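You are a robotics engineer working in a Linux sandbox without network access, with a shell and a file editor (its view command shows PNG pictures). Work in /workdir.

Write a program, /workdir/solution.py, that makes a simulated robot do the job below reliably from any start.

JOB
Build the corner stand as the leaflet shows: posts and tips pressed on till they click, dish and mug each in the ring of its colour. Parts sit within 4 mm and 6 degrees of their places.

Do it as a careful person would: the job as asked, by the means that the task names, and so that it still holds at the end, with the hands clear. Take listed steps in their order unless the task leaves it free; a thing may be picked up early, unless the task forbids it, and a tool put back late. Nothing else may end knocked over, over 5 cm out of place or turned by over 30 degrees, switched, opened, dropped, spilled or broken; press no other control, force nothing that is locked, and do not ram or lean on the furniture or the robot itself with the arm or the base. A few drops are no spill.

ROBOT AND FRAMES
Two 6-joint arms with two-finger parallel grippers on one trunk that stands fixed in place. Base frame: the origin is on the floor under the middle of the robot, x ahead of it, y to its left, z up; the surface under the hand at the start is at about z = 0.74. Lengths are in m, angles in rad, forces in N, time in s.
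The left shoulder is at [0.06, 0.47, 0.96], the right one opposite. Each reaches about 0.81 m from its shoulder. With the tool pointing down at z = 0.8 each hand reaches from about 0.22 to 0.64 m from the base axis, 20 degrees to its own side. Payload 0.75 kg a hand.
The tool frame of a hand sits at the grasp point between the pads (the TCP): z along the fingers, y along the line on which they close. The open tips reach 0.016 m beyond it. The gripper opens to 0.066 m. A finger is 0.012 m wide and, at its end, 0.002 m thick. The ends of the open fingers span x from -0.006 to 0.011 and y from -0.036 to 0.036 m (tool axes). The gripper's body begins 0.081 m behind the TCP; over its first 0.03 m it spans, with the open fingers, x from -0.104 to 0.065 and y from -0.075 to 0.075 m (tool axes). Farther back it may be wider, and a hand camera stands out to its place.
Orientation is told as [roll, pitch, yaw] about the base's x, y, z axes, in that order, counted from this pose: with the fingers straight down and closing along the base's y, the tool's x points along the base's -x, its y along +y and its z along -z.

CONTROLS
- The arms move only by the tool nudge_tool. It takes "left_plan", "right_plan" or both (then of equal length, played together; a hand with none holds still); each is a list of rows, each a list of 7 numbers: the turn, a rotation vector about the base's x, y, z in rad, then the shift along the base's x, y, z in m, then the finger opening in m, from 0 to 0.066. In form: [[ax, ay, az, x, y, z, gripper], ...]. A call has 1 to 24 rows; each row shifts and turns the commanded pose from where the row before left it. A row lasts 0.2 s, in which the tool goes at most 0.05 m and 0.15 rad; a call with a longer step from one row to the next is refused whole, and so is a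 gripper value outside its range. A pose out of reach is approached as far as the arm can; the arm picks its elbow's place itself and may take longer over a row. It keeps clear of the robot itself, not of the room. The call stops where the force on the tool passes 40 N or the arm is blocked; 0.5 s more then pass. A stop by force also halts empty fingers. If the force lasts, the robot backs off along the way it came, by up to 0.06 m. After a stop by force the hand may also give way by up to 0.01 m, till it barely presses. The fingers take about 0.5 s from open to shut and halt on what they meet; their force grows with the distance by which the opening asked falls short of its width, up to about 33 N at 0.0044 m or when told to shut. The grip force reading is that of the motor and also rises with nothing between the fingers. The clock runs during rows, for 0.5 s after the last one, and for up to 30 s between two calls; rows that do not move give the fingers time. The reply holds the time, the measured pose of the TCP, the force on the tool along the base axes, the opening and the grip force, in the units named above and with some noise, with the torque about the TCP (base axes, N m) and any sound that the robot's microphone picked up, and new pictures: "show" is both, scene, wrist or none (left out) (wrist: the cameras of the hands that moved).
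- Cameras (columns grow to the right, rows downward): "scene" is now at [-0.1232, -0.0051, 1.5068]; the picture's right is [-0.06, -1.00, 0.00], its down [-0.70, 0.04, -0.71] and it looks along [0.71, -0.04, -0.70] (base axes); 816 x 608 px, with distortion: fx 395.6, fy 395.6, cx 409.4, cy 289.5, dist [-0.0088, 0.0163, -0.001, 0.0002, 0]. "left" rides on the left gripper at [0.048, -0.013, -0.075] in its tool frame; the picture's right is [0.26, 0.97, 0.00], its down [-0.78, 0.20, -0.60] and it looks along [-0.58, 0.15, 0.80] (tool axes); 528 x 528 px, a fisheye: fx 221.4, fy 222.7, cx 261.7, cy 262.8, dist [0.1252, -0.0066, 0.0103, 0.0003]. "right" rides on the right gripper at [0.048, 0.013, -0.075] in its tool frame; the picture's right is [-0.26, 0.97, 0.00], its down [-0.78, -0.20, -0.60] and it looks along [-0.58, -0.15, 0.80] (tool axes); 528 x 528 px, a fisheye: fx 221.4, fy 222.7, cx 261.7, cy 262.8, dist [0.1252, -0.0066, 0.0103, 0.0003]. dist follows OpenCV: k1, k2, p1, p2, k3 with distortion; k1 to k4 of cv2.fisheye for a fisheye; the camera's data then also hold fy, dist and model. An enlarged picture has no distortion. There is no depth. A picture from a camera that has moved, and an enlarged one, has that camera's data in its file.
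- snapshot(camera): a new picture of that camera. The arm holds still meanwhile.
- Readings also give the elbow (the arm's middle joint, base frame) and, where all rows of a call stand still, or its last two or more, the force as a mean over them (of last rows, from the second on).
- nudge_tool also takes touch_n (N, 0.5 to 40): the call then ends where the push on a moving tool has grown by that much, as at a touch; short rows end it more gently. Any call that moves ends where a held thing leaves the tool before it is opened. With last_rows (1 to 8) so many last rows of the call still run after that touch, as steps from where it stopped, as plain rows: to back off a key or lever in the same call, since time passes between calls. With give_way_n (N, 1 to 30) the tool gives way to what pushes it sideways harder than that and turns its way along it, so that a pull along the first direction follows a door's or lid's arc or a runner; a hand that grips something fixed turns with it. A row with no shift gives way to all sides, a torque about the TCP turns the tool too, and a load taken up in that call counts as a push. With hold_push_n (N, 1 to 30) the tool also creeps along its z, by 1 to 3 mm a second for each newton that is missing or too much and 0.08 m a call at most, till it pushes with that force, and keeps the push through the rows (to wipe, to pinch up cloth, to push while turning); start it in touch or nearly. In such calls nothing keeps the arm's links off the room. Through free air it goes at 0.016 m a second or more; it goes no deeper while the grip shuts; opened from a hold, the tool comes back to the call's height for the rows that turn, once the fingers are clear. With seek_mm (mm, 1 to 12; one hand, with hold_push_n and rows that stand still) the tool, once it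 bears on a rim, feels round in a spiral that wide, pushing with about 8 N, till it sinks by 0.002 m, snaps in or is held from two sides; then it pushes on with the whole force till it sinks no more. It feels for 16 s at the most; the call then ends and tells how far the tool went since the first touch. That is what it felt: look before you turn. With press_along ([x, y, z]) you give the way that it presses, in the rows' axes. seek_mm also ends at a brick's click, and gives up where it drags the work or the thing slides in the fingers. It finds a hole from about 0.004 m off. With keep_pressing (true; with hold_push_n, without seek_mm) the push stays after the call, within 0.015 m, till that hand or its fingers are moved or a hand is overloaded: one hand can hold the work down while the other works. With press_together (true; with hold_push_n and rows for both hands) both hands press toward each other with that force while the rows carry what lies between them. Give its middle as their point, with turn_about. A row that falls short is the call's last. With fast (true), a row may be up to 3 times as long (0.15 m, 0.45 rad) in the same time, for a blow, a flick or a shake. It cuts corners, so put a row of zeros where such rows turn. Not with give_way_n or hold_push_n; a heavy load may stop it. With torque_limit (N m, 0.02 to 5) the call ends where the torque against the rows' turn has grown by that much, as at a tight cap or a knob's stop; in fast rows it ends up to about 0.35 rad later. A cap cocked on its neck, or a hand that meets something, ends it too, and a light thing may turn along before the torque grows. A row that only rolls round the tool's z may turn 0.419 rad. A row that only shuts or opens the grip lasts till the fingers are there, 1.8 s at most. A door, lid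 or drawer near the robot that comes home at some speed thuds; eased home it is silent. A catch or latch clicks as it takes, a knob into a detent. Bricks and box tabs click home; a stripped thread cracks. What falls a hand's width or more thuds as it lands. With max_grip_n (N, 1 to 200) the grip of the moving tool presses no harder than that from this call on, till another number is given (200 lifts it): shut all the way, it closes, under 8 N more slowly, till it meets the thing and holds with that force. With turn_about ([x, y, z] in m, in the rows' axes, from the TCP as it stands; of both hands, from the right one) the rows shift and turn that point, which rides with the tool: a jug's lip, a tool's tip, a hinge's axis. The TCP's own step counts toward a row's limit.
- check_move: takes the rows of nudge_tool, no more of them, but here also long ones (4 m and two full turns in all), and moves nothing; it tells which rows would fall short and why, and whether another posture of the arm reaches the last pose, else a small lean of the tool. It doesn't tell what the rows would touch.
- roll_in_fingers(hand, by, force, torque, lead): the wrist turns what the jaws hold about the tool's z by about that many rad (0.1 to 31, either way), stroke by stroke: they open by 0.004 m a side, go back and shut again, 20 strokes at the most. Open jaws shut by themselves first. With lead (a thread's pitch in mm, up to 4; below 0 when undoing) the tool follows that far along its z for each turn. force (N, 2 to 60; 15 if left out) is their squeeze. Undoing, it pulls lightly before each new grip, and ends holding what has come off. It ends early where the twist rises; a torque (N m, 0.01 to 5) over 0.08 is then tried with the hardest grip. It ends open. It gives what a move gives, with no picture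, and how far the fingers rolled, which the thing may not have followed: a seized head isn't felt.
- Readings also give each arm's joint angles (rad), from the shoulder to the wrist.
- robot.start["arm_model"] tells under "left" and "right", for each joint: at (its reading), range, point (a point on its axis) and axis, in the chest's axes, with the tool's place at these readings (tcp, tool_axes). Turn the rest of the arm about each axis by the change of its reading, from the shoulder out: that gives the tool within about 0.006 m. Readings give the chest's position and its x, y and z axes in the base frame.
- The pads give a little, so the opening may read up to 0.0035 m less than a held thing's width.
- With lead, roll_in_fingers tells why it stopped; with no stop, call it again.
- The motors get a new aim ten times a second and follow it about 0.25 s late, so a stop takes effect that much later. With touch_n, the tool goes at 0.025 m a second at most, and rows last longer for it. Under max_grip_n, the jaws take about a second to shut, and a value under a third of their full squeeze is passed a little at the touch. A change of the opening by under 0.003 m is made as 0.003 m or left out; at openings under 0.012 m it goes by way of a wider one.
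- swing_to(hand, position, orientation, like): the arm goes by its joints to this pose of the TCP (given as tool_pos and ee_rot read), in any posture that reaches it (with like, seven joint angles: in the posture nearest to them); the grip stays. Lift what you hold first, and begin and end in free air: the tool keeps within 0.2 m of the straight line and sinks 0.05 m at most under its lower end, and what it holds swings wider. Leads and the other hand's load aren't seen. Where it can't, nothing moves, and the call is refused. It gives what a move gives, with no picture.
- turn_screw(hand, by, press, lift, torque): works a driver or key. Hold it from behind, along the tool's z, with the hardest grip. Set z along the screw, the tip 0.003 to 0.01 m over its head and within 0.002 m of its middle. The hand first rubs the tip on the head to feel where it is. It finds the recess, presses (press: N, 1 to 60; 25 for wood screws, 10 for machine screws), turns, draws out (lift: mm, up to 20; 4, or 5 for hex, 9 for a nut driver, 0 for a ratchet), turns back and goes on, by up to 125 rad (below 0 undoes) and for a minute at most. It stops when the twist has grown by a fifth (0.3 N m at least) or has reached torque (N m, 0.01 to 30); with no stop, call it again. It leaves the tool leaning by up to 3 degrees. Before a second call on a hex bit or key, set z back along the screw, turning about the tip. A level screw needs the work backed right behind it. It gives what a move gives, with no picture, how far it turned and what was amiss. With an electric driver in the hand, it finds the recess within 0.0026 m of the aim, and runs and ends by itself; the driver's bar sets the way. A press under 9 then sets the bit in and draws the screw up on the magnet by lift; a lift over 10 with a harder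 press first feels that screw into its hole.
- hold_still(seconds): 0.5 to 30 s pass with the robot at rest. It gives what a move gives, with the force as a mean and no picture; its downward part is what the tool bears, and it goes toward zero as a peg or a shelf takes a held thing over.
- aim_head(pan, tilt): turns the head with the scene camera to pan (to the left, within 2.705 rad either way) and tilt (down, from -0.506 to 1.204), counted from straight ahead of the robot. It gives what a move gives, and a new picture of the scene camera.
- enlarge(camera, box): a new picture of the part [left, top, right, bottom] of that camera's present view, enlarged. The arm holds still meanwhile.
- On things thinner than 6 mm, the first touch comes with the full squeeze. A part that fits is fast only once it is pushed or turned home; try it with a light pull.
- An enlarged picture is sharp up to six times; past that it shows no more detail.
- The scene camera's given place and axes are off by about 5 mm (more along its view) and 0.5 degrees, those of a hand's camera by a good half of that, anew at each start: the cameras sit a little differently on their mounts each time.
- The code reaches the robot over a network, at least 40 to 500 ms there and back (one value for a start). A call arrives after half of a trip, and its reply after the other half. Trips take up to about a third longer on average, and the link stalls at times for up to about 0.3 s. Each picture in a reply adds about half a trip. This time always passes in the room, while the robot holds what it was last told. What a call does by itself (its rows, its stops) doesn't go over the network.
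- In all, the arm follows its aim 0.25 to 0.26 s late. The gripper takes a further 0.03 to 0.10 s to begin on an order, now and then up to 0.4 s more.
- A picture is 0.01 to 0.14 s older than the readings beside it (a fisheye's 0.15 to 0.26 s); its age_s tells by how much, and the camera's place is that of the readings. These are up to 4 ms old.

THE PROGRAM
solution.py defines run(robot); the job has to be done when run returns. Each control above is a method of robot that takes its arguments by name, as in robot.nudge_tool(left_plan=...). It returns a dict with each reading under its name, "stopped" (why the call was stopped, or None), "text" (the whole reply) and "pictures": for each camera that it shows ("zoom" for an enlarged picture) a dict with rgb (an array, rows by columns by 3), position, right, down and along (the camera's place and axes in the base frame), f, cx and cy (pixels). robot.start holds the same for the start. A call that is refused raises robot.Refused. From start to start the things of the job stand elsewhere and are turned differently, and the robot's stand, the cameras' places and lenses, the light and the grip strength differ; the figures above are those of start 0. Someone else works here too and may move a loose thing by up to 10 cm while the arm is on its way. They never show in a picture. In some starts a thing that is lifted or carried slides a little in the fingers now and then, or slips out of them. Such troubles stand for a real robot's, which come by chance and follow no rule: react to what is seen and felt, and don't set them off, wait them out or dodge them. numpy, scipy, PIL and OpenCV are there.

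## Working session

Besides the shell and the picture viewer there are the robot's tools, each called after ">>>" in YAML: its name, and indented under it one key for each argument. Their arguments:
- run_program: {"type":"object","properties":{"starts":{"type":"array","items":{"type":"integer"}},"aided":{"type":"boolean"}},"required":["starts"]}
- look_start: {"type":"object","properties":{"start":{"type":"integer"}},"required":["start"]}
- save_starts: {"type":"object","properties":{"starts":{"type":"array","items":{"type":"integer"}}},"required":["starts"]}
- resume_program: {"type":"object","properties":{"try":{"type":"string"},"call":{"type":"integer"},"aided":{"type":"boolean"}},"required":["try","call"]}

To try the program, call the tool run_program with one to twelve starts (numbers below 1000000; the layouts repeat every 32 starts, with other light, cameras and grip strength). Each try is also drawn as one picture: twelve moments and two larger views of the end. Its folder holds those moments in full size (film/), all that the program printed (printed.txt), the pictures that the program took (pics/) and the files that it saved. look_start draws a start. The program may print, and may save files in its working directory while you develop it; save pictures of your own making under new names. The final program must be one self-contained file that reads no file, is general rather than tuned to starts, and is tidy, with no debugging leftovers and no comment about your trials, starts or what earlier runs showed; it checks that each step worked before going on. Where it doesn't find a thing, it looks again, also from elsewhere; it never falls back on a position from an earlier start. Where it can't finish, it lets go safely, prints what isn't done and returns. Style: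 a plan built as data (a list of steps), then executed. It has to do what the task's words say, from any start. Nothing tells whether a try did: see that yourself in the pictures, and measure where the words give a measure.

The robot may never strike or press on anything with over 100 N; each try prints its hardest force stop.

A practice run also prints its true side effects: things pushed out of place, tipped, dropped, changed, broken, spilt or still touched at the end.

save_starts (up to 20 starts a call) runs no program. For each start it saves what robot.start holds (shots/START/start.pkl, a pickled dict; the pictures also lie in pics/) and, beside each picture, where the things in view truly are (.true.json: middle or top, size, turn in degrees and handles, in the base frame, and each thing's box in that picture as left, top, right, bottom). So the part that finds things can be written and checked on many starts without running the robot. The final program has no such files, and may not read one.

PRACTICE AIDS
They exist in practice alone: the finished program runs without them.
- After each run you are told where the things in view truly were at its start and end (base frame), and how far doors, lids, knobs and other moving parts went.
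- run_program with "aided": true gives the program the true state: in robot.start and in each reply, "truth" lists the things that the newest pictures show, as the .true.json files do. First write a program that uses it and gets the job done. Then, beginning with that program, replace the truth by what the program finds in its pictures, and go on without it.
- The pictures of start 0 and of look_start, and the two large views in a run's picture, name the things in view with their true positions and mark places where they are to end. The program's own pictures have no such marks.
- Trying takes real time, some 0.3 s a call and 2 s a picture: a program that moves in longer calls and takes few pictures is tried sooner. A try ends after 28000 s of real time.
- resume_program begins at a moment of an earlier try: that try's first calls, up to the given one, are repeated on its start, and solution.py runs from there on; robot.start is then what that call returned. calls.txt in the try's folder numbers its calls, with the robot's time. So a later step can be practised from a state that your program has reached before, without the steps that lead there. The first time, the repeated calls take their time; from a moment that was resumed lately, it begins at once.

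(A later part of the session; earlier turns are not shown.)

```bash
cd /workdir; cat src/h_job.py
```

```text
# ----------------------------------------------------------------------------
# Handling the parts
# ----------------------------------------------------------------------------

GRIPPED_FORCES = np.arange(3, 19, 2.5)
FUMBLES = 0.0015 * np.array([(0, 0, 0), (0, 0, 0), (1, 0, 0), (-0.5, 0.87, 0), (-0.5, -0.87, 0)])


class Seat(NamedTuple):
    support: Thing
    offset: np.ndarray  # the part's pose in the support's frame
    depth: float
    tight: float

    @property
    def pose(self):
        return self.support.pose @ self.offset

    def misfit(self, part):
        """How far a part's feet are beside and above their places, at most, and how far it leans."""
        offsets = apply(part.pose, feet_of(part)) - apply(self.pose, feet_of(part))
        return norm(offsets[:, :2], axis=1).max(), offsets[:, Z].max(), np.arccos(min(part.pose[2, 2], 1))

    def has_entered(self, part):
        beside, above, _ = self.misfit(part)
        LOG("down", part, self.pose)
        return beside < 0.004 and above < min((self.depth + self.tight) / 2 + 0.0015, self.depth - 0.0017)

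    def holds(self, part):
        beside, above, lean = self.misfit(part)
        LOG("down", part, self.pose)
        return beside < 0.004 and above < self.depth / 2 and lean < 0.06


def feet_of(part):
    """The points by which a part meets its seat."""
    return np.zeros((1, 3)) if part.kind in ROUND else level(PEGS, 0.0)


def held_foot(arm):
    """The middle of the held part's feet, in the tool's frame."""
    return apply(inv(arm.pose) @ arm.held.pose, feet_of(arm.held).mean(0))


def resting(frame, height):
    """The nearest upright pose at a height."""
    return pose((*frame[:2, 3], height), swing(frame[:3, Z], UP) @ frame[:3, :3])


class Hands:
    """What the two arms do with a part; each move is aimed and checked with the cameras."""

    def __init__(self, scene):
        self.scene, self.arms = scene, scene.arms

    def other(self, arm):
        return self.arms[arm is self.arms[0]]

    def terrain(self, arm):
        other = self.other(arm)
        return Terrain([thing for thing in self.scene.things if thing is not arm.held]
                       + [other.hand, other.limbs] * (arm is self.scene.witness))

    def travel(self, arm, goal):
        arm.follow(self.terrain(arm).path(arm, goal, arm.gap if arm.held else arm.opening))

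    def park(self, arm):
        """Takes an arm out of the way of the other one and of the head's camera."""
        place = np.array([0.3, 0.55 * arm.side, 1.04])
        if norm(arm.pose[:3, 3] - place) > 0.05:
            self.travel(arm, pose(place) @ leaning(arm.heading(place), 0.3))

    def take_turn(self, arm):
        self.park(self.other(arm))

    def viewpoint(self, arm):
        """The pose from which an arm best sees the foot of what the other arm holds, across that one's view."""
        other, foot = self.other(arm), self.other(arm).held.place
        choices = itertools.product(np.linspace(-0.6, 0.6, 5), (0.65, 0.8, 0.95), (0.2, 0.26))
        turns, leans, distances = np.array(list(choices)).T
        goals = pose(foot) @ leaning(arm.heading(foot) + turns, leans) @ pose(np.outer(-distances, UP))
        joints = arm.joints_for(goals)
        usable = within_limits(joints, 0.15) & (self.terrain(arm).room(arm, joints, OPEN, 0.03) > 0.05)
        if not usable.any():
            raise Trouble(f"the {arm.name} arm has no place to look from")
        merits, round_foot = [], foot + np.vstack([0.007 * CUBE, 0.012 * CUBE]) + 0.005 * UP
        for eye in apply(goals[usable], arm.camera.pose[:3, 3])[:, 0]:
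            _, materials, _ = cast(self.scene.bodies, eye, unit(round_foot - eye))
            across = norm(np.cross(unit(foot - eye), unit(foot - apply(other.pose, other.camera.pose[:3, 3]))))
            merits.append(across * np.mean(~np.isin(materials, (MATERIAL["robot"], MATERIAL["room"]))))
        return goals[usable][np.argmax(merits - 0.1 * joints[usable, 3] ** 2 - 0.5 * distances[usable])]

    def call_witness(self, arm, support):
        """Points an arm's camera at the other one's work, if it can: one camera alone tells depth poorly."""
        self.scene.witness = arm
        try:
            arm.opening = OPEN
            self.travel(arm, self.viewpoint(arm))
            self.scene.look(arm, support=support, reach=0.55)
        except Trouble:
            LOG("NO WITNESS", sys.exc_info()[1])
            self.dismiss_witness()

    def dismiss_witness(self):
        try:
            if self.scene.witness:
                self.park(self.scene.witness)
        finally:
            self.scene.witness = None

    def view_from(self, arm, spot):
        """Holds an arm's camera over a spot on the table, and looks."""
        self.take_turn(arm)
        point = np.r_[spot, TABLE_TOP]
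        goals = raised(pose(point) @ leaning(arm.heading(point), 0.15), np.arange(0.19, 0.36, 0.04))
        room = self.terrain(arm).room(arm, arm.joints_for(goals, JOINT_LOW[2]), arm.opening, 0.03)
        self.travel(arm, goals[np.argmax(room > 0.03)] if room.max() > 0.03 else goals[-1])
        return self.scene.look(arm)

    def pick(self, route):
        arm, part = route.arm, route.part
        grasp = inv(part.pose) @ route.tool

        def over(height):
            return raised(part.pose @ grasp, height)

        close = part.middle[Z] + 0.014
        self.take_turn(arm)
        arm.opening = opening_for(route.width)
        self.travel(arm, over(close + 0.05))
        for height in (close, close / 2):
            self.scene.look(arm, part)
            arm.move(over(height), stride=0.015)
        arm.settle(over(close / 2), np.zeros(3), across=0.0015, tries=2)
        arm.move(over(0), stride=0.01)
        arm.settle(over(0), np.zeros(3), across=0.001, tries=3)
        LOG("grasp", arm, part, grasp)
        arm.grip(0.0)
        if not -0.004 < arm.gap - route.width < 0.003 or arm.gap < 0.001:
            raise Trouble(f"the fingers did not close on the {part.kind}")
        part.pose = pose(-(inv(arm.pose) @ over(0))[Y, 3] * arm.pose[:3, Y]) @ part.pose
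        part.holder, arm.held = arm.hand, part
        if part.kind == "post" and not part.lies and 0.003 < part.place[Z] - TABLE_TOP < 0.01:
            self.scene.things.append(Thing("tray pin", pose(part.place)))
        arm.move(raised(arm.pose, 0.025), stride=0.007)

    def let_go(self, arm, support=None):
        """Takes off the pressure, opens the fingers and lifts them clear."""
        part, arm.held = arm.held, None
        part.holder = support
        arm.press(arm.pose, np.zeros(3), [0])
        arm.grip(opening_for(arm.gap))
        arm.move(raised(arm.pose, max(part.corners[:, Z].max() - arm.pose[2, 3], 0) + 0.035), stride=0.01)

    def put_down(self, arm, frame, fall):
        part = arm.held
        self.travel(arm, arm.bringing(frame, fall + 0.04))
        self.scene.look(arm, part)
        arm.move(arm.bringing(frame, fall + 0.012))
        self.scene.look(arm, part)
        arm.settle(arm.bringing(frame, fall + 0.008), apply(inv(arm.pose), part.centre), across=0.003, angle=0.015)
        arm.move(arm.bringing(frame, fall - 0.002), stride=0.005, free=False)
        part.pose = pose((part.place - frame[:3, 3]) * (1, 1, 0)) @ frame
        self.let_go(arm)

    def enter(self, arm, seat):
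        """Lowers the held part over its peg or into its ring, as far as it goes freely."""
        part, arm.clicked = arm.held, False
        self.scene.look(arm, part, seat.support)
        for fumble in pose(FUMBLES):
            for height in (0.014, 0.007):
                arm.move(arm.bringing(seat.pose, seat.depth + height), stride=0.01)
                self.scene.look(arm, part, seat.support)
            goal, foot = fumble @ arm.bringing(seat.pose, seat.tight), held_foot(arm)
            arm.settle(raised(goal, seat.depth - seat.tight + 0.004), foot,
                       angle=0.025 if part.kind in ROUND else 0.009, tries=5)
            LOG("hover", arm, part, seat.pose)
            arm.move(pose(apply(goal, foot) - apply(arm.pose, foot)) @ arm.pose, stride=0.005, free=False)
            arm.press(arm.pose, foot, [1.5])
            if part.kind == "tip":
                self.start_tip(arm, seat)
            elif not arm.clicked:
                self.scene.look(arm, part, seat.support)
            if arm.clicked or seat.has_entered(part):
                return
        raise Trouble(f"the {part.kind} does not go down onto its seat")

    def press_in_grip(self, arm, seat, forces):
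        """Sets the held part straight on its peg, and presses on it unless it has clicked."""
        goal, foot = arm.bringing(seat.pose, 0), held_foot(arm)
        if not arm.clicked:
            arm.press(pose(apply(arm.pose, foot) - apply(goal, foot)) @ goal, foot, forces)

    def start_tip(self, arm, seat):
        """Presses a held tip just so far that it stays on: a harder push would cock it in the fingers."""
        for forces in GRIPPED_FORCES[:3], *zip(GRIPPED_FORCES[3:], GRIPPED_FORCES[3:]):
            self.press_in_grip(arm, seat, forces)
            with contextlib.suppress(Trouble):  # if too little of the tip shows, it is taken to be where the hand is
                self.scene.look(arm, self.scene.witness and arm.held, seat.support)
            beside, above, _ = seat.misfit(arm.held)
            if arm.clicked or above < seat.tight + 0.0003 or beside > 0.004:
                return

    def set_in(self, arm, seat):
        """Puts the held part on a seat that takes no push; it then belongs to the seat's support."""
        part = arm.held
        self.enter(arm, seat)
        self.let_go(arm)
        part.pose = resting(part.pose, seat.pose[2, 3])
        self.scene.look(arm, part, seat.support)
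        if not seat.holds(part):
            raise Trouble(f"the {part.kind} does not sit in its place")
        part.pose, part.holder, part.home = resting(part.pose, seat.pose[2, 3]), seat.support, True

    def press_on(self, arm, seat):
        """Puts the held part on its peg, and presses it down as far as can be done in the grip."""
        part, entered = arm.held, False
        try:
            self.enter(arm, seat)
            entered = True
            if part.kind == "post":
                self.press_in_grip(arm, seat, GRIPPED_FORCES)
        finally:
            if entered or arm.clicked or seat.has_entered(part):  # it is never lifted: it would take a shelf up with it
                part.pose = raised(seat.pose, 0 if arm.clicked else seat.tight)
                try:
                    self.let_go(arm, seat.support)
                finally:
                    part.fast, part.home = arm.clicked, arm.clicked and part.kind == "post"  # a tip may click cocked

    def fit_on(self, arm, seat):
        self.travel(arm, arm.bringing(seat.pose, seat.depth + 0.035))
        if seat.tight:
            self.call_witness(self.other(arm), seat.support)
            self.press_on(arm, seat)
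            self.dismiss_witness()
        else:
            self.set_in(arm, seat)

    def press_home(self, part, seat):
        """Presses on a part with the flat side of a finger till it has clicked and stands straight."""
        route = Planner(self.scene, part, seat.pose, leniency=0.5).push()
        if np.isinf(route.cost):
            raise Trouble(f"no arm can press on the {part.kind}")
        arm, push = route.arm, inv(seat.pose) @ route.tool
        pad = apply(inv(push), 2 * part.middle)
        LOG("push", route)
        self.take_turn(arm)
        arm.opening, arm.clicked = 0.0, part.fast
        self.travel(arm, raised(route.tool, 0.03))
        self.scene.look(arm, part, seat.support)
        for again in (False, True, True):
            touch = raised(seat.pose @ push, max(seat.misfit(part)[1], 0))
            arm.move(raised(touch, 0.009), stride=0.01)
            arm.settle(raised(touch, 0.007), pad, across=0.0015, tries=2)
            try:
                arm.move(touch, stride=0.005, free=False)
                arm.press(touch, pad, [6])
                arm.press(seat.pose @ push, pad, np.arange(8, 37, 4.0), least=32)
                arm.press(arm.pose, pad, [0])
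                arm.move(raised(arm.pose, 0.025), stride=0.01)
            finally:
                part.fast = arm.clicked
            part.pose = seat.pose if part.fast else part.pose
            self.scene.look(arm, part, seat.support)
            if part.fast and (again or seat.holds(part)):
                break
        if not part.fast:
            raise Trouble(f"the {part.kind} did not click")
        part.pose, part.home = seat.pose, True

    def get_clear(self):
        """Frees and parks both arms; a part that has slipped out of the fingers is forgotten."""
        self.dismiss_witness()
        for arm in self.arms:
            arm.rest()
            if arm.held and arm.gap < 0.001:
                self.scene.things.remove(arm.held)
                arm.held = None
            if not arm.held and arm.opening < 0.01:
                arm.grip(min(arm.gap + 0.015, OPEN))
            self.park(arm)


# ----------------------------------------------------------------------------
# The job
# ----------------------------------------------------------------------------

class Step(NamedTuple):
    part: str       # what is put on
    support: str    # the part that carries it
    place: tuple    # in the support's frame
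    depth: float    # how far it goes down over a peg or into a ring
    tight: float    # how much of that takes a firm push, which ends in a click

    def __str__(self):
        return f"{self.part} on the {self.support}"


def leaflet_plan():
    """The leaflet's steps in order."""
    return [*[Step("post", "base", (*peg, SLAB_TOP), depth=0.012, tight=0.001) for peg in PEGS],
            Step("soap shelf", "base", (0, 0, SLAB_TOP + POST_RISE), depth=0.009, tight=0),
            Step("dish", "soap shelf", (*RING, SHELF_FLOOR), depth=0.006, tight=0),
            *[Step("post", "soap shelf", (*peg, STUD_FOOT), depth=0.012, tight=0.001) for peg in PEGS],
            Step("mug shelf", "soap shelf", (0, 0, STUD_FOOT + POST_RISE), depth=0.009, tight=0),
            *[Step("tip", "mug shelf", (*peg, STUD_FOOT), depth=0.009, tight=0.005) for peg in PEGS],
            Step("mug", "mug shelf", (*RING, SHELF_FLOOR), depth=0.006, tight=0)]


NEAR_VIEWPOINTS, FAR_VIEWPOINTS = np.array([(0.4, 0.27), (0.38, 0.06)]), np.array([(0.58, 0.08), (0.62, 0.32)])
MOVES_PER_STEP = 14
KEEP_OUT = [turned("room", [(0.09, 0), (0.09, 0.01), (0, 0.01)])]


class Builder:
    """Carries out a plan: again and again it takes up the first step that is not done."""

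    def __init__(self, robot, plan):
        self.scene = Scene(robot, [Arm(robot, name) for name in ("left", "right")])
        self.hands, self.arms, self.plan = Hands(self.scene), self.scene.arms, plan
        self.troubles = (Trouble, robot.Refused, np.linalg.LinAlgError)
        self.prepared, self.ghosts, self.set_aside, self.misses = False, (), [], 0

    def look_around(self, viewpoints):
        """Looks from the hands' cameras, which also shows how the arms truly stand."""
        for arm, spot in itertools.product(self.arms, viewpoints):
            self.scene.search(self.hands.view_from(arm, spot * (1, arm.side)))

    def prepare(self):
        for arm in self.arms:
            self.hands.park(arm)
        self.scene.aim_head()
        for arm in self.arms:
            self.scene.calibrate_camera(arm)
        self.scene.survey()
        self.scene.survey(zoom=2 if any(map(self.scene.missing, STOCK)) else 1)
        self.look_around(NEAR_VIEWPOINTS)
        self.scene.floors.append(FLAT)
        self.prepared = True

    def take_stock(self, zoom=1):
        self.hands.get_clear()
        self.scene.survey(zoom)

    def part_at(self, step):
        """The part that has been put on a step's seat, if any."""
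        return next((part for part in self.scene.of_kind(step.part) if part.holder and part.holder.kind == step.support
                     and norm(apply(part.holder.pose, step.place) - part.place) < 0.01), None)

    def to_do(self):
        return [step for step in self.plan if not ((part := self.part_at(step)) and part.home)]

    def next_step_for(self, kind):
        return next((step for step in self.to_do() if step.part == kind), None)

    def support_of(self, step):
        """The part that carries a step's seat, or a ghost of it in its place if it is not there yet."""
        if earlier := self.next_step_for(step.support):
            return Thing(step.support, self.support_of(earlier).pose @ pose(earlier.place))
        if self.scene.missing(step.support):
            raise Trouble(f"the {step.support} is not to be seen")
        return self.scene.of_kind(step.support)[0]

    def planner(self, part, ghosts=(), leniency=0.0):
        step = self.next_step_for(part.kind)
        return Planner(self.scene, part, self.support_of(step).pose @ pose(step.place), ghosts, leniency)

    def early_route(self):
        """A route away for a part that the growing stand would hem in."""
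        for part in self.scene.loose(*ROUND):
            support = self.support_of(self.next_step_for(part.kind))
            if (support not in self.scene.things and self.set_aside.count(part) < 2
                    and norm((part.centre - support.centre)[:2]) < 2 * support.size):
                planner = self.planner(part, [support], leniency=0.5)
                if planner.hemmed_in() and np.isfinite((route := planner.relayed()).cost):
                    return route
        return None

    def own_route(self, step):
        """The best route of a part to a step's seat; parts that stand round the dish go first."""
        seat = apply(self.support_of(step).pose, step.place)
        parts = self.scene.loose(step.part)
        parts = [part for part in parts if norm(part.place - seat) < 0.02] or parts
        for leniency in (0.0, 0.8):
            planners = [self.planner(part, leniency=leniency) for part in parts]
            routes = [planner.straight() for planner in planners]
            if cheapest(routes).cost > RELAY_COST + 3:
                routes += [planner.relayed() for planner in planners]
            best = min(routes, key=lambda route: route.cost + sum(25 * norm(route.part.place - dish.place)
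                                                                  for dish in self.scene.loose("dish")))
            if np.isfinite(best.cost):
                return best
        return None

    def clearing_route(self, step):
        """A route away for the nearest part that may be in the way of a step's own."""
        pairs = [(norm(other.centre - part.centre), part, other) for part in self.scene.loose(step.part)
                 for other in self.scene.loose(*ROUND) if other is not part]
        for distance, part, other in sorted(pairs, key=lambda pair: pair[0]):
            if distance < 0.06 + part.size + other.size:
                route = self.planner(other, [Thing("keep out", pose(part.centre), KEEP_OUT)], leniency=0.5).relayed()
                if np.isfinite(route.cost):
                    return route
        return None

    def fetch(self, step):
        """Picks up the part that is to move next."""
        for look_again in (lambda: self.take_stock(zoom=2), lambda: self.look_around(NEAR_VIEWPOINTS),
                           lambda: self.look_around(FAR_VIEWPOINTS)):
            if not self.scene.loose(step.part) or self.scene.missing("base"):
                look_again()
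        if not self.scene.loose(step.part):
            raise Trouble(f"no loose {step.part} is to be seen")
        route = self.early_route() or self.own_route(step) or self.clearing_route(step)
        if not route:
            for part in self.scene.loose(step.part):
                self.scene.doubt(part)
            raise Trouble(f"no arm can take a {step.part} to its seat")
        LOG("route", step, route)
        self.hands.pick(route)
        self.ghosts, self.misses = route.ghosts, 0
        self.set_aside += [route.part] * bool(route.ghosts)

    def deliver(self, arm, step):
        """Takes the held part to its seat, or to a stop: on its way there, out of the way, or to be gripped anew."""
        to_seat = step is not None and arm.held.kind == step.part and not self.ghosts and self.misses < 3
        self.misses += 1
        frame, fall = self.planner(arm.held, self.ghosts).place(arm, to_seat)
        LOG("deliver", arm, frame, fall is None)
        if fall is None:
            support = self.support_of(step)
            self.hands.fit_on(arm, Seat(support, inv(support.pose) @ frame, step.depth, step.tight))
        else:
            self.hands.put_down(arm, frame, fall)

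    def holding_arm(self):
        return next((arm for arm in self.arms if arm.held), None)

    def carry_out(self, step):
        """Makes one move toward a step; after the last step it looks at the whole once more."""
        if not self.prepared:
            self.prepare()
        if not self.part_at(step):
            if not self.holding_arm():
                self.fetch(step)
            self.deliver(self.holding_arm(), step)
        if (part := self.part_at(step)) and not part.home:
            self.hands.press_home(part, Seat(part.holder, pose(step.place), step.depth, step.tight))
        if not self.to_do():
            self.take_stock()

    def attempt(self, action, *arguments):
        """Does an action, and tells whether it went without trouble."""
        try:
            action(*arguments)
        except self.troubles as trouble:
            print(f"Trouble: {trouble}")
            return False
        return True

    def build(self):
        moves = collections.Counter()
        while (to_do := self.to_do()) and moves[to_do[0]] < MOVES_PER_STEP:
            LOG("state", self)
            moves[to_do[0]] += 1
            if self.attempt(self.carry_out, to_do[0]):
                for arm in self.arms:
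                    arm.bad_postures.clear()
            else:
                for arm in self.arms:
                    arm.bad_postures.append(arm.joints)
                self.attempt(self.take_stock)
        for _ in range(3):
            if self.holding_arm():
                self.attempt(self.deliver, self.holding_arm(), None)
            self.attempt(self.hands.get_clear)
        print("Not done: " + ", ".join(map(str, to_do)) if to_do else "The stand is built.")


def run(robot):
    Builder(robot, leaflet_plan()).build()
```

```bash
cd /workdir; cat src/e_arm.py src/g_routes.py
```

```text
# ----------------------------------------------------------------------------
# The arms
# ----------------------------------------------------------------------------

OPEN = 0.066
ROW_SHIFT, ROW_TURN, MAX_ROWS = 0.045, 0.135, 24
FINGERS_DOWN = about(Y, np.pi)

# Waist, shoulder, elbow, forearm roll, wrist and tool roll: all zero with the arm stretched straight ahead.
JOINT_AXES = (Z, Y, Y, X, Y, X)
JOINT_LOW = np.array([-2.0, -2.7, 0.45, -2.9, 0.22, -2.9])
JOINT_HIGH = np.array([2.0, -0.17, 2.7, 2.9, 2.12, 2.9])
SLACK = np.array([1.4, 11.0, 5.0, 2.2, 2.8, 1.8]) * 1e-3  # half of each joint's friction band, rad
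STIFFNESS = np.array([76.0, 295.0, 295.0, 62.0, 125.0, 10.0])  # of each joint's motor, N m per rad


def leaning(heading, lean):
    """The tool's pose with the fingers leaning from straight down toward a heading."""
    return about(Z, heading) @ about(Y, -np.asarray(lean)) @ FINGERS_DOWN


def within_limits(joints, margin):
    return ((joints > JOINT_LOW + margin) & (joints < JOINT_HIGH - margin)).all(-1)


class Linkage:
    """The kinematics of an arm."""

    def __init__(self, model, chest):
        joints = np.array([*np.array(model["point"])[[1, 3, 5]], model["tcp"]]) + chest
        self.shoulder = joints[0]
        self.upper, self.fore, self.hand = norm(np.diff(joints, axis=0), axis=1)

    def frames(self, joints):
        """The frame at each joint, and last that of the tool."""
        frames = [pose(self.shoulder)]
        for axis, angle, length in zip(JOINT_AXES, joints.T, (0, self.upper, self.fore, 0, 0, self.hand)):
            frames.append(frames[-1] @ about(axis, angle) @ pose((length, 0, 0)))
        return frames[:-1] + [frames[-1] @ about(Y, np.pi / 2)]

    def tool(self, joints):
        return self.frames(joints)[-1]

    def joints(self, tools, least_bend=0.0):
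        """The joint angles for poses of the tool; a pose out of reach is drawn in toward the shoulder."""
        x, y, z = (tools[..., :3, 3] - self.hand * tools[..., :3, Z] - self.shoulder).T
        cosine = (x * x + y * y + z * z - self.upper ** 2 - self.fore ** 2) / (2 * self.upper * self.fore)
        waist, bend = np.arctan2(y, x), np.arccos(np.clip(cosine, -1, np.cos(least_bend)))
        pitch = -np.arctan2(z, np.hypot(x, y)) - np.arctan2(np.sin(bend), self.upper / self.fore + np.cos(bend))
        wrist = about(Y, -pitch - bend) @ about(Z, -waist) @ tools @ about(Y, -np.pi / 2)
        return np.stack([waist, pitch, bend, np.arctan2(wrist[..., 1, 0], -wrist[..., 2, 0]),
                         np.arccos(np.clip(wrist[..., 0, 0], -1, 1)),
                         np.arctan2(wrist[..., 0, 1], wrist[..., 0, 2])], -1)

    def jacobian(self, joints, point=(0, 0, 0)):
        """How a point of the tool moves and turns with each joint."""
        *frames, tool = self.frames(joints)
        axes = np.array([frame[:3, axis] for frame, axis in zip(frames, JOINT_AXES)])
        return np.vstack([np.cross(axes, apply(tool, point) - np.array(frames)[:, :3, 3]).T, axes.T])


class Arm:
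    """One arm. Its `pose` is where the tool truly is: the readings, corrected by what the cameras saw."""

    def __init__(self, robot, name):
        self.robot, self.name, self.side = robot, name, 1 if name == "left" else -1
        self.linkage = Linkage(robot.start["arm_model"][name], np.array(robot.start["chest position"]))
        # The errors of the readings: in the joints, in the shoulder's place, in the tool's frame,
        # and one in the tool's frame that wanders as the arm moves.
        self.error, self.wander = np.zeros(21), spread(0.0012, 0.007)
        self.covariance = block_diag(np.diag(np.square([0.025, 0.01, 0.015, 0.06, 0.03, 0.03, 0.008, 0.008, 0.003])),
                                     spread(0.003, 0.012), self.wander)
        self.hand, self.limbs = (Thing(kind, pose(), hand_solids(self.side, OPEN)) for kind in ("hand", "limbs"))
        self.held, self.clicked, self.joints, self.bad_postures = None, False, np.zeros(6), []
        self.read(robot.start)
        self.camera = Rig(inv(self.pose) @ camera_pose(robot.start["pictures"][name]))
        # The motors' aim lies beyond the joints by a sag, and by the friction band on the side last taken up.
        self.aim, self.sag, self.slack, self.opening = self.joints, np.zeros(6), np.zeros(6), OPEN

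    @property
    def pose(self):
        return self.hand.pose

    def reading(self, name):
        return np.array(self.reply[f"{self.name}_{name}"], float)

    def listen(self, reply):
        self.clicked |= "snap" in str(reply.get("heard"))

    def read(self, reply):
        self.reply = reply
        self.listen(reply)
        axes = Rotation.from_euler("xyz", self.reading("ee_rot")).as_matrix()
        joints = self.linkage.joints(pose(self.reading("tool_pos"), axes) @ FINGERS_DOWN)
        kept = np.exp(-norm(joints - self.joints))
        fade = np.r_[np.ones(15), np.full(6, kept)]
        self.error, self.covariance = fade * self.error, np.outer(fade, fade) * self.covariance
        self.covariance[15:, 15:] += (1 - kept ** 2) * self.wander
        self.joints, self.gap = joints, float(self.reading("finger_gap"))
        before, self.hand.pose = self.pose, self.true_pose(joints)
        if self.held:
            self.held.pose = self.pose @ inv(before) @ self.held.pose
        self.hand.reshape(hand_solids(self.side, self.gap))
        self.limbs.reshape(limb_solids([frame[:3, 3] for frame in self.linkage.frames(joints + self.error[:6])[1:4]]))

    def tool_error(self):
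        return twisted(pose(), self.error[9:15] + self.error[15:])

    def true_pose(self, joints):
        return pose(self.error[6:9]) @ self.linkage.tool(joints + self.error[:6]) @ self.tool_error()

    def joints_for(self, goals, least_bend=0.0):
        tools = pose(-self.error[6:9]) @ goals @ inv(self.tool_error())
        return self.linkage.joints(tools, least_bend + self.error[2]) - self.error[:6]

    def heading(self, point):
        x, y, _ = point - self.linkage.shoulder
        return np.arctan2(y, x)

    def bringing(self, frame, height):
        """The tool's pose that brings the held part to a height over a frame."""
        return raised(frame, height) @ inv(self.held.pose) @ self.pose

    def error_slopes(self):
        axes = block_diag(self.pose[:3, :3], self.pose[:3, :3])
        return np.hstack([self.linkage.jacobian(self.joints + self.error[:6]), np.eye(6, 3), axes, axes])

    def doubt(self):
        """The covariance of the tool's true pose."""
        slopes = self.error_slopes()
        return slopes @ self.covariance @ slopes.T + spread(0.0002, 0.001)

    def looseness(self, slide):
        """The covariance of the held thing's pose: it slides most readily down between the pads, and pivots there."""
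        axes, lever = self.pose[:3, :3], self.held.place - self.pose[:3, 3]
        carry = np.block([[axes, np.cross(axes.T, lever).T], [np.zeros((3, 3)), axes]])
        play = np.diag(np.square([slide / 2, 0.0007, slide / 2, 0.025, 20 * slide, 0.025]))
        return carry @ play @ carry.T + spread(0, 0, height=slide)

    def learn(self, doubt_left):
        """Takes over a pose of the hand that was found in a picture."""
        slopes, doubt = self.error_slopes(), self.doubt()
        gain = self.covariance @ slopes.T @ inv(doubt)
        for _ in range(3):
            self.error = self.error + gain @ twist_between(self.true_pose(self.joints), self.pose)
        self.error[15:] += slopes[:, 15:].T @ twist_between(self.true_pose(self.joints), self.pose)
        self.covariance = self.covariance - gain @ (doubt - doubt_left) @ gain.T

    def play(self, aims, free=True):
        """Leads the motors' aim through a list of joint angles."""
        rows, before = [], self.joints
        for aim in aims:
            twist = twist_between(self.linkage.tool(self.aim), self.linkage.tool(aim))
            count = int(max(norm(twist[:3]) / ROW_SHIFT, norm(twist[3:]) / ROW_TURN)) + 1
            rows += [[*map(float, np.roll(twist / count, 3)), float(self.opening)]] * count
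            self.aim = aim
        for first in range(0, len(rows), MAX_ROWS):
            self.read(self.robot.nudge_tool(**{f"{self.name}_plan": rows[first:first + MAX_ROWS]}))
            stop = self.reply["stopped"] or next((key for key in self.reply if "out of reach" in key), None)
            if stop:
                self.aim, self.slack = self.joints + self.sag + self.strain(), np.zeros(6)
                raise Trouble(f"the {self.name} arm stopped: {stop}")
        if free:
            lag, moved = self.aim - self.joints - self.sag, self.joints - before
            excess = lag - np.where(moved * self.slack > 0.002, self.slack * SLACK, np.clip(lag, -SLACK, SLACK))
            LOG("lag", self, excess)
            self.sag = self.sag + excess * (1.0 if norm(moved) > 0.15 else 0.5)

    def strain(self):
        """How far the motors' aim lies beyond the joints, going by the force that is read."""
        load = np.r_[self.reading("ft_force"), self.reading("torque")]
        return -self.linkage.jacobian(self.joints).T @ load / STIFFNESS

    def aims_along(self, path):
        """The aims that lead through a list of joint angles, with each joint's friction band taken up."""
        aims = []
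        for joints, target in zip([self.joints, *path], path):
            self.slack = np.where(abs(target - joints) > 2e-4, np.sign(target - joints), self.slack)
            aims.append(target + self.sag + self.slack * SLACK)
        return aims

    def follow(self, path, free=True):
        """Goes through a list of joint angles and comes to rest gently."""
        *path, last, end = [self.joints, *path]
        self.play(self.aims_along([*path, last, *easing(last, end)][1:]), free)

    def move(self, goal, stride=0.02, free=True):
        """Goes to a true pose along a straight line."""
        twist = twist_between(self.pose, goal)
        count = int(max(norm(twist[:3]) / stride, norm(twist[3:]) / 0.08)) + 1
        line = np.array([twisted(self.pose, twist * k / count) for k in range(1, count + 1)])
        path = self.joints_for(line, JOINT_LOW[2] - 0.05)
        if abs(np.diff([self.joints, *path], axis=0)).max() > 0.8:
            raise Trouble(f"the {self.name} wrist cannot follow a straight line here")
        self.follow(path, free)

    def settle(self, goal, point, across=0.0007, angle=0.025, tries=4):
        """Brings a point of the tool to where it would be at the goal, as nearly as a few small steps can."""
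        tolerance = np.array([across, across, 0.002, angle, angle, angle])
        for _ in range(tries):
            miss = twist_between(self.pose @ pose(point), goal @ pose(point))
            if norm(miss[:2]) < across and (abs(miss) < tolerance).all():
                return
            jacobian = self.linkage.jacobian(self.joints + self.error[:6], point)
            step = self.least_step(jacobian / tolerance[:, None], miss / tolerance)
            self.play(easing(self.aim, np.where(step == 0, self.aim, self.aims_along([self.joints + step])[0])))

    def least_step(self, jacobian, miss):
        """The joints' step for a small miss; a joint turns back through its friction band only if it must."""
        choices = []
        for still in itertools.product((False, True), repeat=2):
            moving, step = ~np.array([False, *still, False, False, False]), np.zeros(6)
            step[moving] = np.linalg.lstsq(jacobian[:, moving], miss, rcond=None)[0]
            scatter = moving * (0.0003 + 0.15 * abs(step) + 0.1 * SLACK * abs(np.sign(step) - self.slack))
            choices.append((norm(jacobian @ step - miss) ** 2 + norm(jacobian * scatter) ** 2, step))
        return min(choices, key=lambda choice: choice[0])[1]

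    def press(self, goal, point, forces, least=0.0):
        """Presses down at a point of the tool with one force after the other, keeping it straight over the goal.

        It ends early after a click, once the least force is reached, or where the tool sinks well below the goal.
        """
        def held():
            return self.joints_for(raised(goal, self.pose[2, 3] - goal[2, 3]))

        trim = np.zeros(6)
        for force in forces:
            levers = -self.linkage.jacobian(self.joints + self.error[:6], point)[Z]
            self.slack = np.clip(levers / 0.05, -1, 1) * (force > 0)
            aim = held() + self.sag + self.slack * SLACK + trim + force * levers / STIFFNESS
            self.play(np.linspace(self.aim, aim, 4)[1:], free=False)
            LOG("press", self, force, goal)
            if (self.clicked and force >= least) or self.pose[2, 3] < goal[2, 3] - 0.007:
                return
            trim += 0.5 * (held() - self.joints)

    def grip(self, opening):
        self.opening = opening
        self.rest()

    def rest(self):
        self.play([self.aim], free=False)


def easing(start, end):
    return [start + share * (end - start) for share in (0.6, 0.9, 1.0)]


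# ----------------------------------------------------------------------------
# Grasps, and routes from where a part is to its seat
# ----------------------------------------------------------------------------

# The ways to hold each round part: the width between the fingers, how far off the axis and how high they hold it,
# how far beyond the TCP, and what that costs.
HOLDS = {"post": [(0.018, 0, 0.068, 0.002, 0.0), (0.018, 0, 0.068, 0.011, 0.5)],
         "tip": [(0.02, 0, 0.0145, 0.009, 0.0), (0.02, 0, 0.012, 0.011, 0.5)],
         "dish": [(0.056, 0, 0.016, 0.009, 0.5), (WALL, 0.0265, 0.016, 0.009, 0.0), (WALL, -0.0265, 0.016, 0.009, 0.0)],
         "mug": [(0.048, 0, 0.052, 0.002, 0.0), (0.048, 0, 0.06, 0.011, 0.8)]}
RELAY_COST = 5.0
JOINT_STRIDES = np.array([0.045, 0.06, 0.1, 0.12, 0.12, 0.12])


class Grasp(NamedTuple):
    tool: np.ndarray    # the tool's pose in the part's frame
    width: np.ndarray   # of the part between the fingers
    cost: np.ndarray


class Route(NamedTuple):
    cost: float
    part: Thing
    arm: Arm
    tool: np.ndarray    # the tool's pose as it takes the part
    width: float
    ghosts: list        # if the part is only set aside: things that it is to keep clear of, though they are not there


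def cheapest(routes):
    return min(routes, key=lambda route: route.cost)


def opening_for(width):
    return np.minimum(width + 0.02, OPEN) * (width > 0)


def grasps_of(kind):
    """All the grasps of a part: a round one is held by its sides or its wall, a shelf by its wall."""
    def fingers_at(point, heading, leans, depth, width, costs):
        return pose(point) @ leaning(heading, leans) @ pose((-0.003, 0, -depth)), np.full(len(leans), width), costs

    families = []
    for width, aside, height, depth, cost in HOLDS.get(kind, ()):
        leans = np.arange(-3.1, 3.15, 0.1) if kind in ("post", "tip") else np.arange(-0.3, 1.0 if aside else 1.5, 0.05)
        costs = cost + np.minimum((leans - 0.35) ** 2, 1.5)
        families.append(fingers_at((0, aside, height), 0, leans, depth, width, costs))
    if kind not in HOLDS:
        leans, wall = np.arange(-0.3, 0.75, 0.1), quadrant(WALL / 2)
        for start, end, share in ((0, 1, 0.42), (0, 1, 0.54), (-1, 0, 0.58), (-1, 0, 0.46), (4, 5, 0.5), (9, 10, 0.5)):
            along = wall[end] - wall[start]
            point = (*wall[start] + share * along, 0.022)
            families += [fingers_at(point, np.arctan2(y, x), leans, 0.009, WALL, (leans - 0.2) ** 2)
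                         for x, y in (along, -along)]
    return Grasp(*map(np.concatenate, zip(*families)))


def pushes_on(part):
    """The ways to press on a part's top with the shut fingers leaning so far that the outer side of one lies level."""
    leans, sides = np.array(list(itertools.product((1.04, 1.11, 1.18), (-1, 1)))).T
    backs = FINGER_BACK * np.c_[np.ones(6), -sides, np.ones(6)]
    return Grasp(pose(2 * part.middle) @ leaning(0, leans) @ about(Z, sides * np.pi / 2) @ pose(-backs),
                 np.zeros(6), 5 * (1.18 - leans))


def same_poses(kind, frame):
    """The poses in which a part looks as it does in this one, and in which the fingers can get round it."""
    return frame @ all_round(1 if kind not in ROUND else 24 if abs(frame[2, 2]) > 0.5 else 2)


def surface_points(solid, spacing):
    points = []
    for a, b, c in solid.corners()[ConvexHull(solid.corners()).simplices]:
        count = int(max(norm(b - a), norm(c - a), norm(c - b)) / spacing * 1.5) + 1
        points += [a + (i * (b - a) + j * (c - a)) / count for i in range(count + 1) for j in range(count + 1 - i)]
    points = np.array(points)
    return np.vstack([solid.corners(), points[np.unique(points // spacing, axis=0, return_index=True)[1]]])


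@functools.cache
def hand_points(side):
    """Points on the shut hand, how they move as it opens, and the distance that each is to keep."""
    parts = list(map(surface_points, hand_solids(side, 0), (0.005, 0.005, 0.012, 0.012, 0.02, 0.028, 0.02, 0.014)))
    points = np.vstack(parts)
    parting = np.repeat([-0.5, 0.5, -0.5, 0.5, 0, 0, 0, 0], list(map(len, parts)))
    return points, np.outer(parting, (0, 1, 0)), 0.08 * (FINGER[0][2] - points[:, Z])


class Terrain:
    """The things as seen from straight above: how high they reach, and how much room there is beside them."""

    CELL, LAYER = 0.0025, 0.003
    CORNER = REACH_LOW - 0.05

    def __init__(self, things):
        marks = map(np.arange, self.CORNER, REACH_HIGH + 0.1, [self.CELL] * 2)
        self.cells = np.stack(np.meshgrid(*marks, indexing="ij"), -1)
        self.height = heights(things, self.cells.reshape(-1, 2))[0].reshape(self.cells.shape[:2])
        levels = np.arange(TABLE_TOP + 1e-4, self.height.max() + self.LAYER, self.LAYER)
        self.beside = np.array([cv2.distanceTransform((self.height < z).astype(np.uint8), cv2.DIST_L2, 5).clip(0, 255)
                                .astype(np.uint8) for z in levels])

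    def room_at(self, points):
        """How far each point could be moved sideways before it met something."""
        row, column = np.moveaxis(np.clip((points[..., :2] - self.CORNER) / self.CELL + 0.5, 0,
                                          np.array(self.height.shape) - 1).astype(int), -1, 0)
        layer = np.clip((points[..., Z] - TABLE_TOP) / self.LAYER + 1, 0, len(self.beside) - 1).astype(int)
        above = points[..., Z] > self.height[row, column]
        return np.where(above, self.beside[layer, row, column] - 0.5, -1) * self.CELL

    def room(self, arm, joints, opening, under=0.001, load=np.zeros((0, 3))):
        """The room round an arm in each posture, with some points that it carries and a gap kept under it all."""
        points, parting, margins = hand_points(arm.side)
        _, _, elbow, wrist, *_ = arm.linkage.frames(joints + arm.error[:6])
        forearm = np.linspace(elbow[:, :3, 3], wrist[:, :3, 3], 12, axis=1)
        tools = arm.true_pose(joints)
        points = np.hstack([apply(tools, points + np.multiply.outer(opening, parting)), apply(tools, load), forearm])
        margins = np.r_[margins, np.zeros(len(load)), np.full(12, 0.05)]
        return (self.room_at(points - np.outer(margins + under, UP)) - margins).min(1)

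    def free_spots(self, radius):
        """Places among the things, and so surely over the table, where the floor is level and clear all round."""
        outline = self.cells[self.height > TABLE_TOP + 0.001]
        sides = ConvexHull(outline).equations
        disc = cv2.getStructuringElement(cv2.MORPH_ELLIPSE, (2 * int(radius / self.CELL) + 1,) * 2)
        free = ((cv2.dilate(self.height, disc) - cv2.erode(self.height, disc) < 0.001)
                & (self.height < TABLE_TOP + 0.007) & (self.cells @ sides[:, :2].T + sides[:, 2] < -0.02).all(-1))
        spots = np.dstack([self.cells, self.height])[free]
        depths = cv2.distanceTransform(free.astype(np.uint8), cv2.DIST_L2, 5)[free]
        chosen = []
        while len(spots):
            chosen.append(spots[depths.argmax()])
            apart = norm(spots - chosen[-1], axis=1) > 0.045
            spots, depths = spots[apart], depths[apart]
        return chosen

    def path(self, arm, goal, opening):
        """Joint angles that lead straight up, across at the least safe height, and straight down to the goal."""
        load = np.zeros((0, 3))
        if arm.held:
            load = apply(inv(arm.pose) @ arm.held.pose, np.vstack([surface_points(s, 0.012) for s in arm.held.solids]))

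        def rising(end, rise):
            line = raised(end, np.linspace(0, rise, int(rise / 0.025) + 2))
            return arm.joints_for(line, JOINT_LOW[2]).clip(JOINT_LOW - 0.1, JOINT_HIGH)

        for height in max(arm.pose[2, 3], goal[2, 3]) + np.arange(0, 0.4, 0.025):
            up, down = (rising(end, height - end[2, 3]) for end in (arm.pose, goal))
            across = np.linspace(up[-1], down[-1], int(max(abs(down[-1] - up[-1]) / JOINT_STRIDES)) + 2)
            path = np.vstack([up[1:], across[1:], down[-2::-1]])
            if self.room(arm, across, opening, 0.025, load).min() > 0.025 and abs(np.diff(path, axis=0)).max() < 0.6:
                return path
        raise Trouble(f"the {arm.name} arm has no free way")


class Planner:
    """Chooses the arm, the grasp and any stops on the table by which a part gets to its seat."""

    def __init__(self, scene, part, seat, ghosts=(), leniency=0.0):
        self.arms, self.part, self.seats = scene.arms, part, same_poses(part.kind, seat)
        self.grasps, self.ghosts, self.leniency = grasps_of(part.kind), ghosts, leniency
        others = [thing for thing in scene.things if thing is not part]
        self.now = Terrain(others)
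        self.later = Terrain([*others, *ghosts]) if ghosts else self.now

    def costs(self, terrain, arm, frames, grasps, leniency):
        """How awkward it is to hold the part in each frame by each grasp; infinite where it can't be done."""
        tools = (frames[:, None] @ grasps.tool).reshape(-1, 4, 4)
        openings = np.tile(opening_for(grasps.width), len(frames))
        wrists = tools[:, :2, 3] - arm.linkage.hand * tools[:, :2, Z]
        usable = np.flatnonzero((tools[:, 2, Z] < -0.25) & (norm(wrists, axis=1) > WRIST_TO_TRUNK)
                                & (apply(tools, HAND_BULGE)[:, 0, X] > BODY_FRONT))
        costs = np.full(len(tools), np.inf)
        margin = np.array([0.0, 0.02, 0.05, 0.15, 0.08, 0.15]) * (1 - leniency)
        for height in (0.025, 0.0):
            joints = arm.joints_for(raised(tools[usable], height)).reshape(-1, 6)
            within = within_limits(joints, margin)
            usable, joints = usable[within], joints[within]
        for some in np.array_split(np.arange(len(usable)), len(usable) // 300 + 1) if len(usable) else ():
            room = terrain.room(arm, joints[some], openings[usable[some]], 0.001 - 0.002 * leniency)
            _, _, bend, roll, wrist, spin = joints[some].T
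            costs[usable[some]] = np.where(
                room < 0.003 - 0.002 * leniency, np.inf,
                (0.006 / room.clip(0.001, 0.02)) ** 2 + (np.maximum(0.95 - bend, 0) / 0.33) ** 2
                + (np.maximum(0.7 - wrist, 0) / 0.35) ** 2 + 0.6 * roll ** 2 + 0.08 * spin ** 2
                + sum(2.5 * np.exp(-(norm(joints[some] - bad, axis=1) / 0.4) ** 2) for bad in arm.bad_postures))
        return costs.reshape(len(frames), len(grasps.tool))

    def direct(self):
        """For each arm and grasp: the cost of going straight to the seat."""
        return {arm: self.costs(self.later, arm, self.seats, self.grasps, self.leniency).min(0) + self.grasps.cost
                for arm in self.arms}

    def relays(self):
        """Poses in which the part may be put down, the cost of going on from each, and the cost for each arm
        and grasp of going by way of them."""
        kind = self.part.kind
        attitudes = [pose()] if kind in ROUND else list(upright(kind, 12))
        if self.part.pose[2, 2] < 0.5 and kind in LYING_RADIUS:
            attitudes += list(lying(kind, 12))
        spots = np.repeat(self.later.free_spots(0.7 * self.part.size + 0.01), len(attitudes), axis=0)
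        if not len(spots):
            raise Trouble(f"there is no room to put the {kind} down")
        stops = [same_poses(kind, pose(spot) @ attitude) for spot, attitude in zip(spots, itertools.cycle(attitudes))]
        sizes = [len(stop) for stop in stops]
        hard_to_see = 1.5 * (kind == "tip") * (spots[:, Z] < TABLE_TOP + 0.002)  # wood on wood
        reach = {arm: np.minimum.reduceat(self.costs(self.later, arm, np.vstack(stops), self.grasps, self.leniency),
                                          np.cumsum(sizes) - sizes) for arm in self.arms}
        relayed = self.direct
        for _ in range(3):
            rest = RELAY_COST + hard_to_see + np.min([(reach[arm] + np.minimum(self.direct[arm], relayed[arm])).min(1)
                                                      for arm in self.arms], axis=0)
            relayed = {arm: (reach[arm] + rest[:, None]).min(0) + self.grasps.cost for arm in self.arms}
        return np.vstack(stops), np.repeat(rest, sizes), relayed

    def best(self, frame, grasps, onward, terrain):
        """The best of some grasps of the part in a frame, given for each arm and grasp the cost of going on."""
        frames, routes = same_poses(self.part.kind, frame), []
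        for arm in self.arms:
            costs = self.costs(terrain, arm, frames, grasps, self.leniency) + onward[arm]
            which, grasp = np.unravel_index(costs.argmin(), costs.shape)
            tool = frames[which] @ grasps.tool[grasp]
            routes.append(Route(costs.min(), self.part, arm, tool, grasps.width[grasp], self.ghosts))
        return cheapest(routes)

    def pick(self, onward, terrain):
        return self.best(self.part.pose, self.grasps, onward, terrain)

    def push(self):
        pushes = pushes_on(self.part)
        return self.best(self.seats[0], pushes, dict.fromkeys(self.arms, pushes.cost), self.now)

    def straight(self):
        return self.pick(self.direct, self.now)

    def relayed(self):
        return self.pick(self.relays[2], self.now)

    def hemmed_in(self):
        """Whether the part will be hard to take once the ghosts are there."""
        anywhere = dict.fromkeys(self.arms, self.grasps.cost)
        return self.pick(anywhere, self.later).cost > self.pick(anywhere, self.now).cost + RELAY_COST

    def place(self, arm, to_seat):
        """Where a held part is to go next: its pose there and, unless that is its seat, the height to let go at."""
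        def costs_at(frames):
            return self.costs(self.later, arm, frames, grasp, 1.0)[:, 0]

        grasp = Grasp((inv(self.part.pose) @ arm.pose)[None], np.array([arm.gap]), 0.0)
        seat_costs = costs_at(self.seats) + (0 if to_seat else np.inf)
        if seat_costs.min() > RELAY_COST + 3:
            stops, rest, _ = self.relays
            for fall in (0.0, 0.008, 0.016, 0.03):
                costs = costs_at(raised(stops, fall)) + np.minimum(rest, 100) + 200 * bool(fall)
                if costs.min() < seat_costs.min():
                    return stops[costs.argmin()], fall
        if np.isinf(seat_costs.min()):
            raise Trouble(f"there is no place for the {self.part.kind}")
        return self.seats[seat_costs.argmin()], None
```

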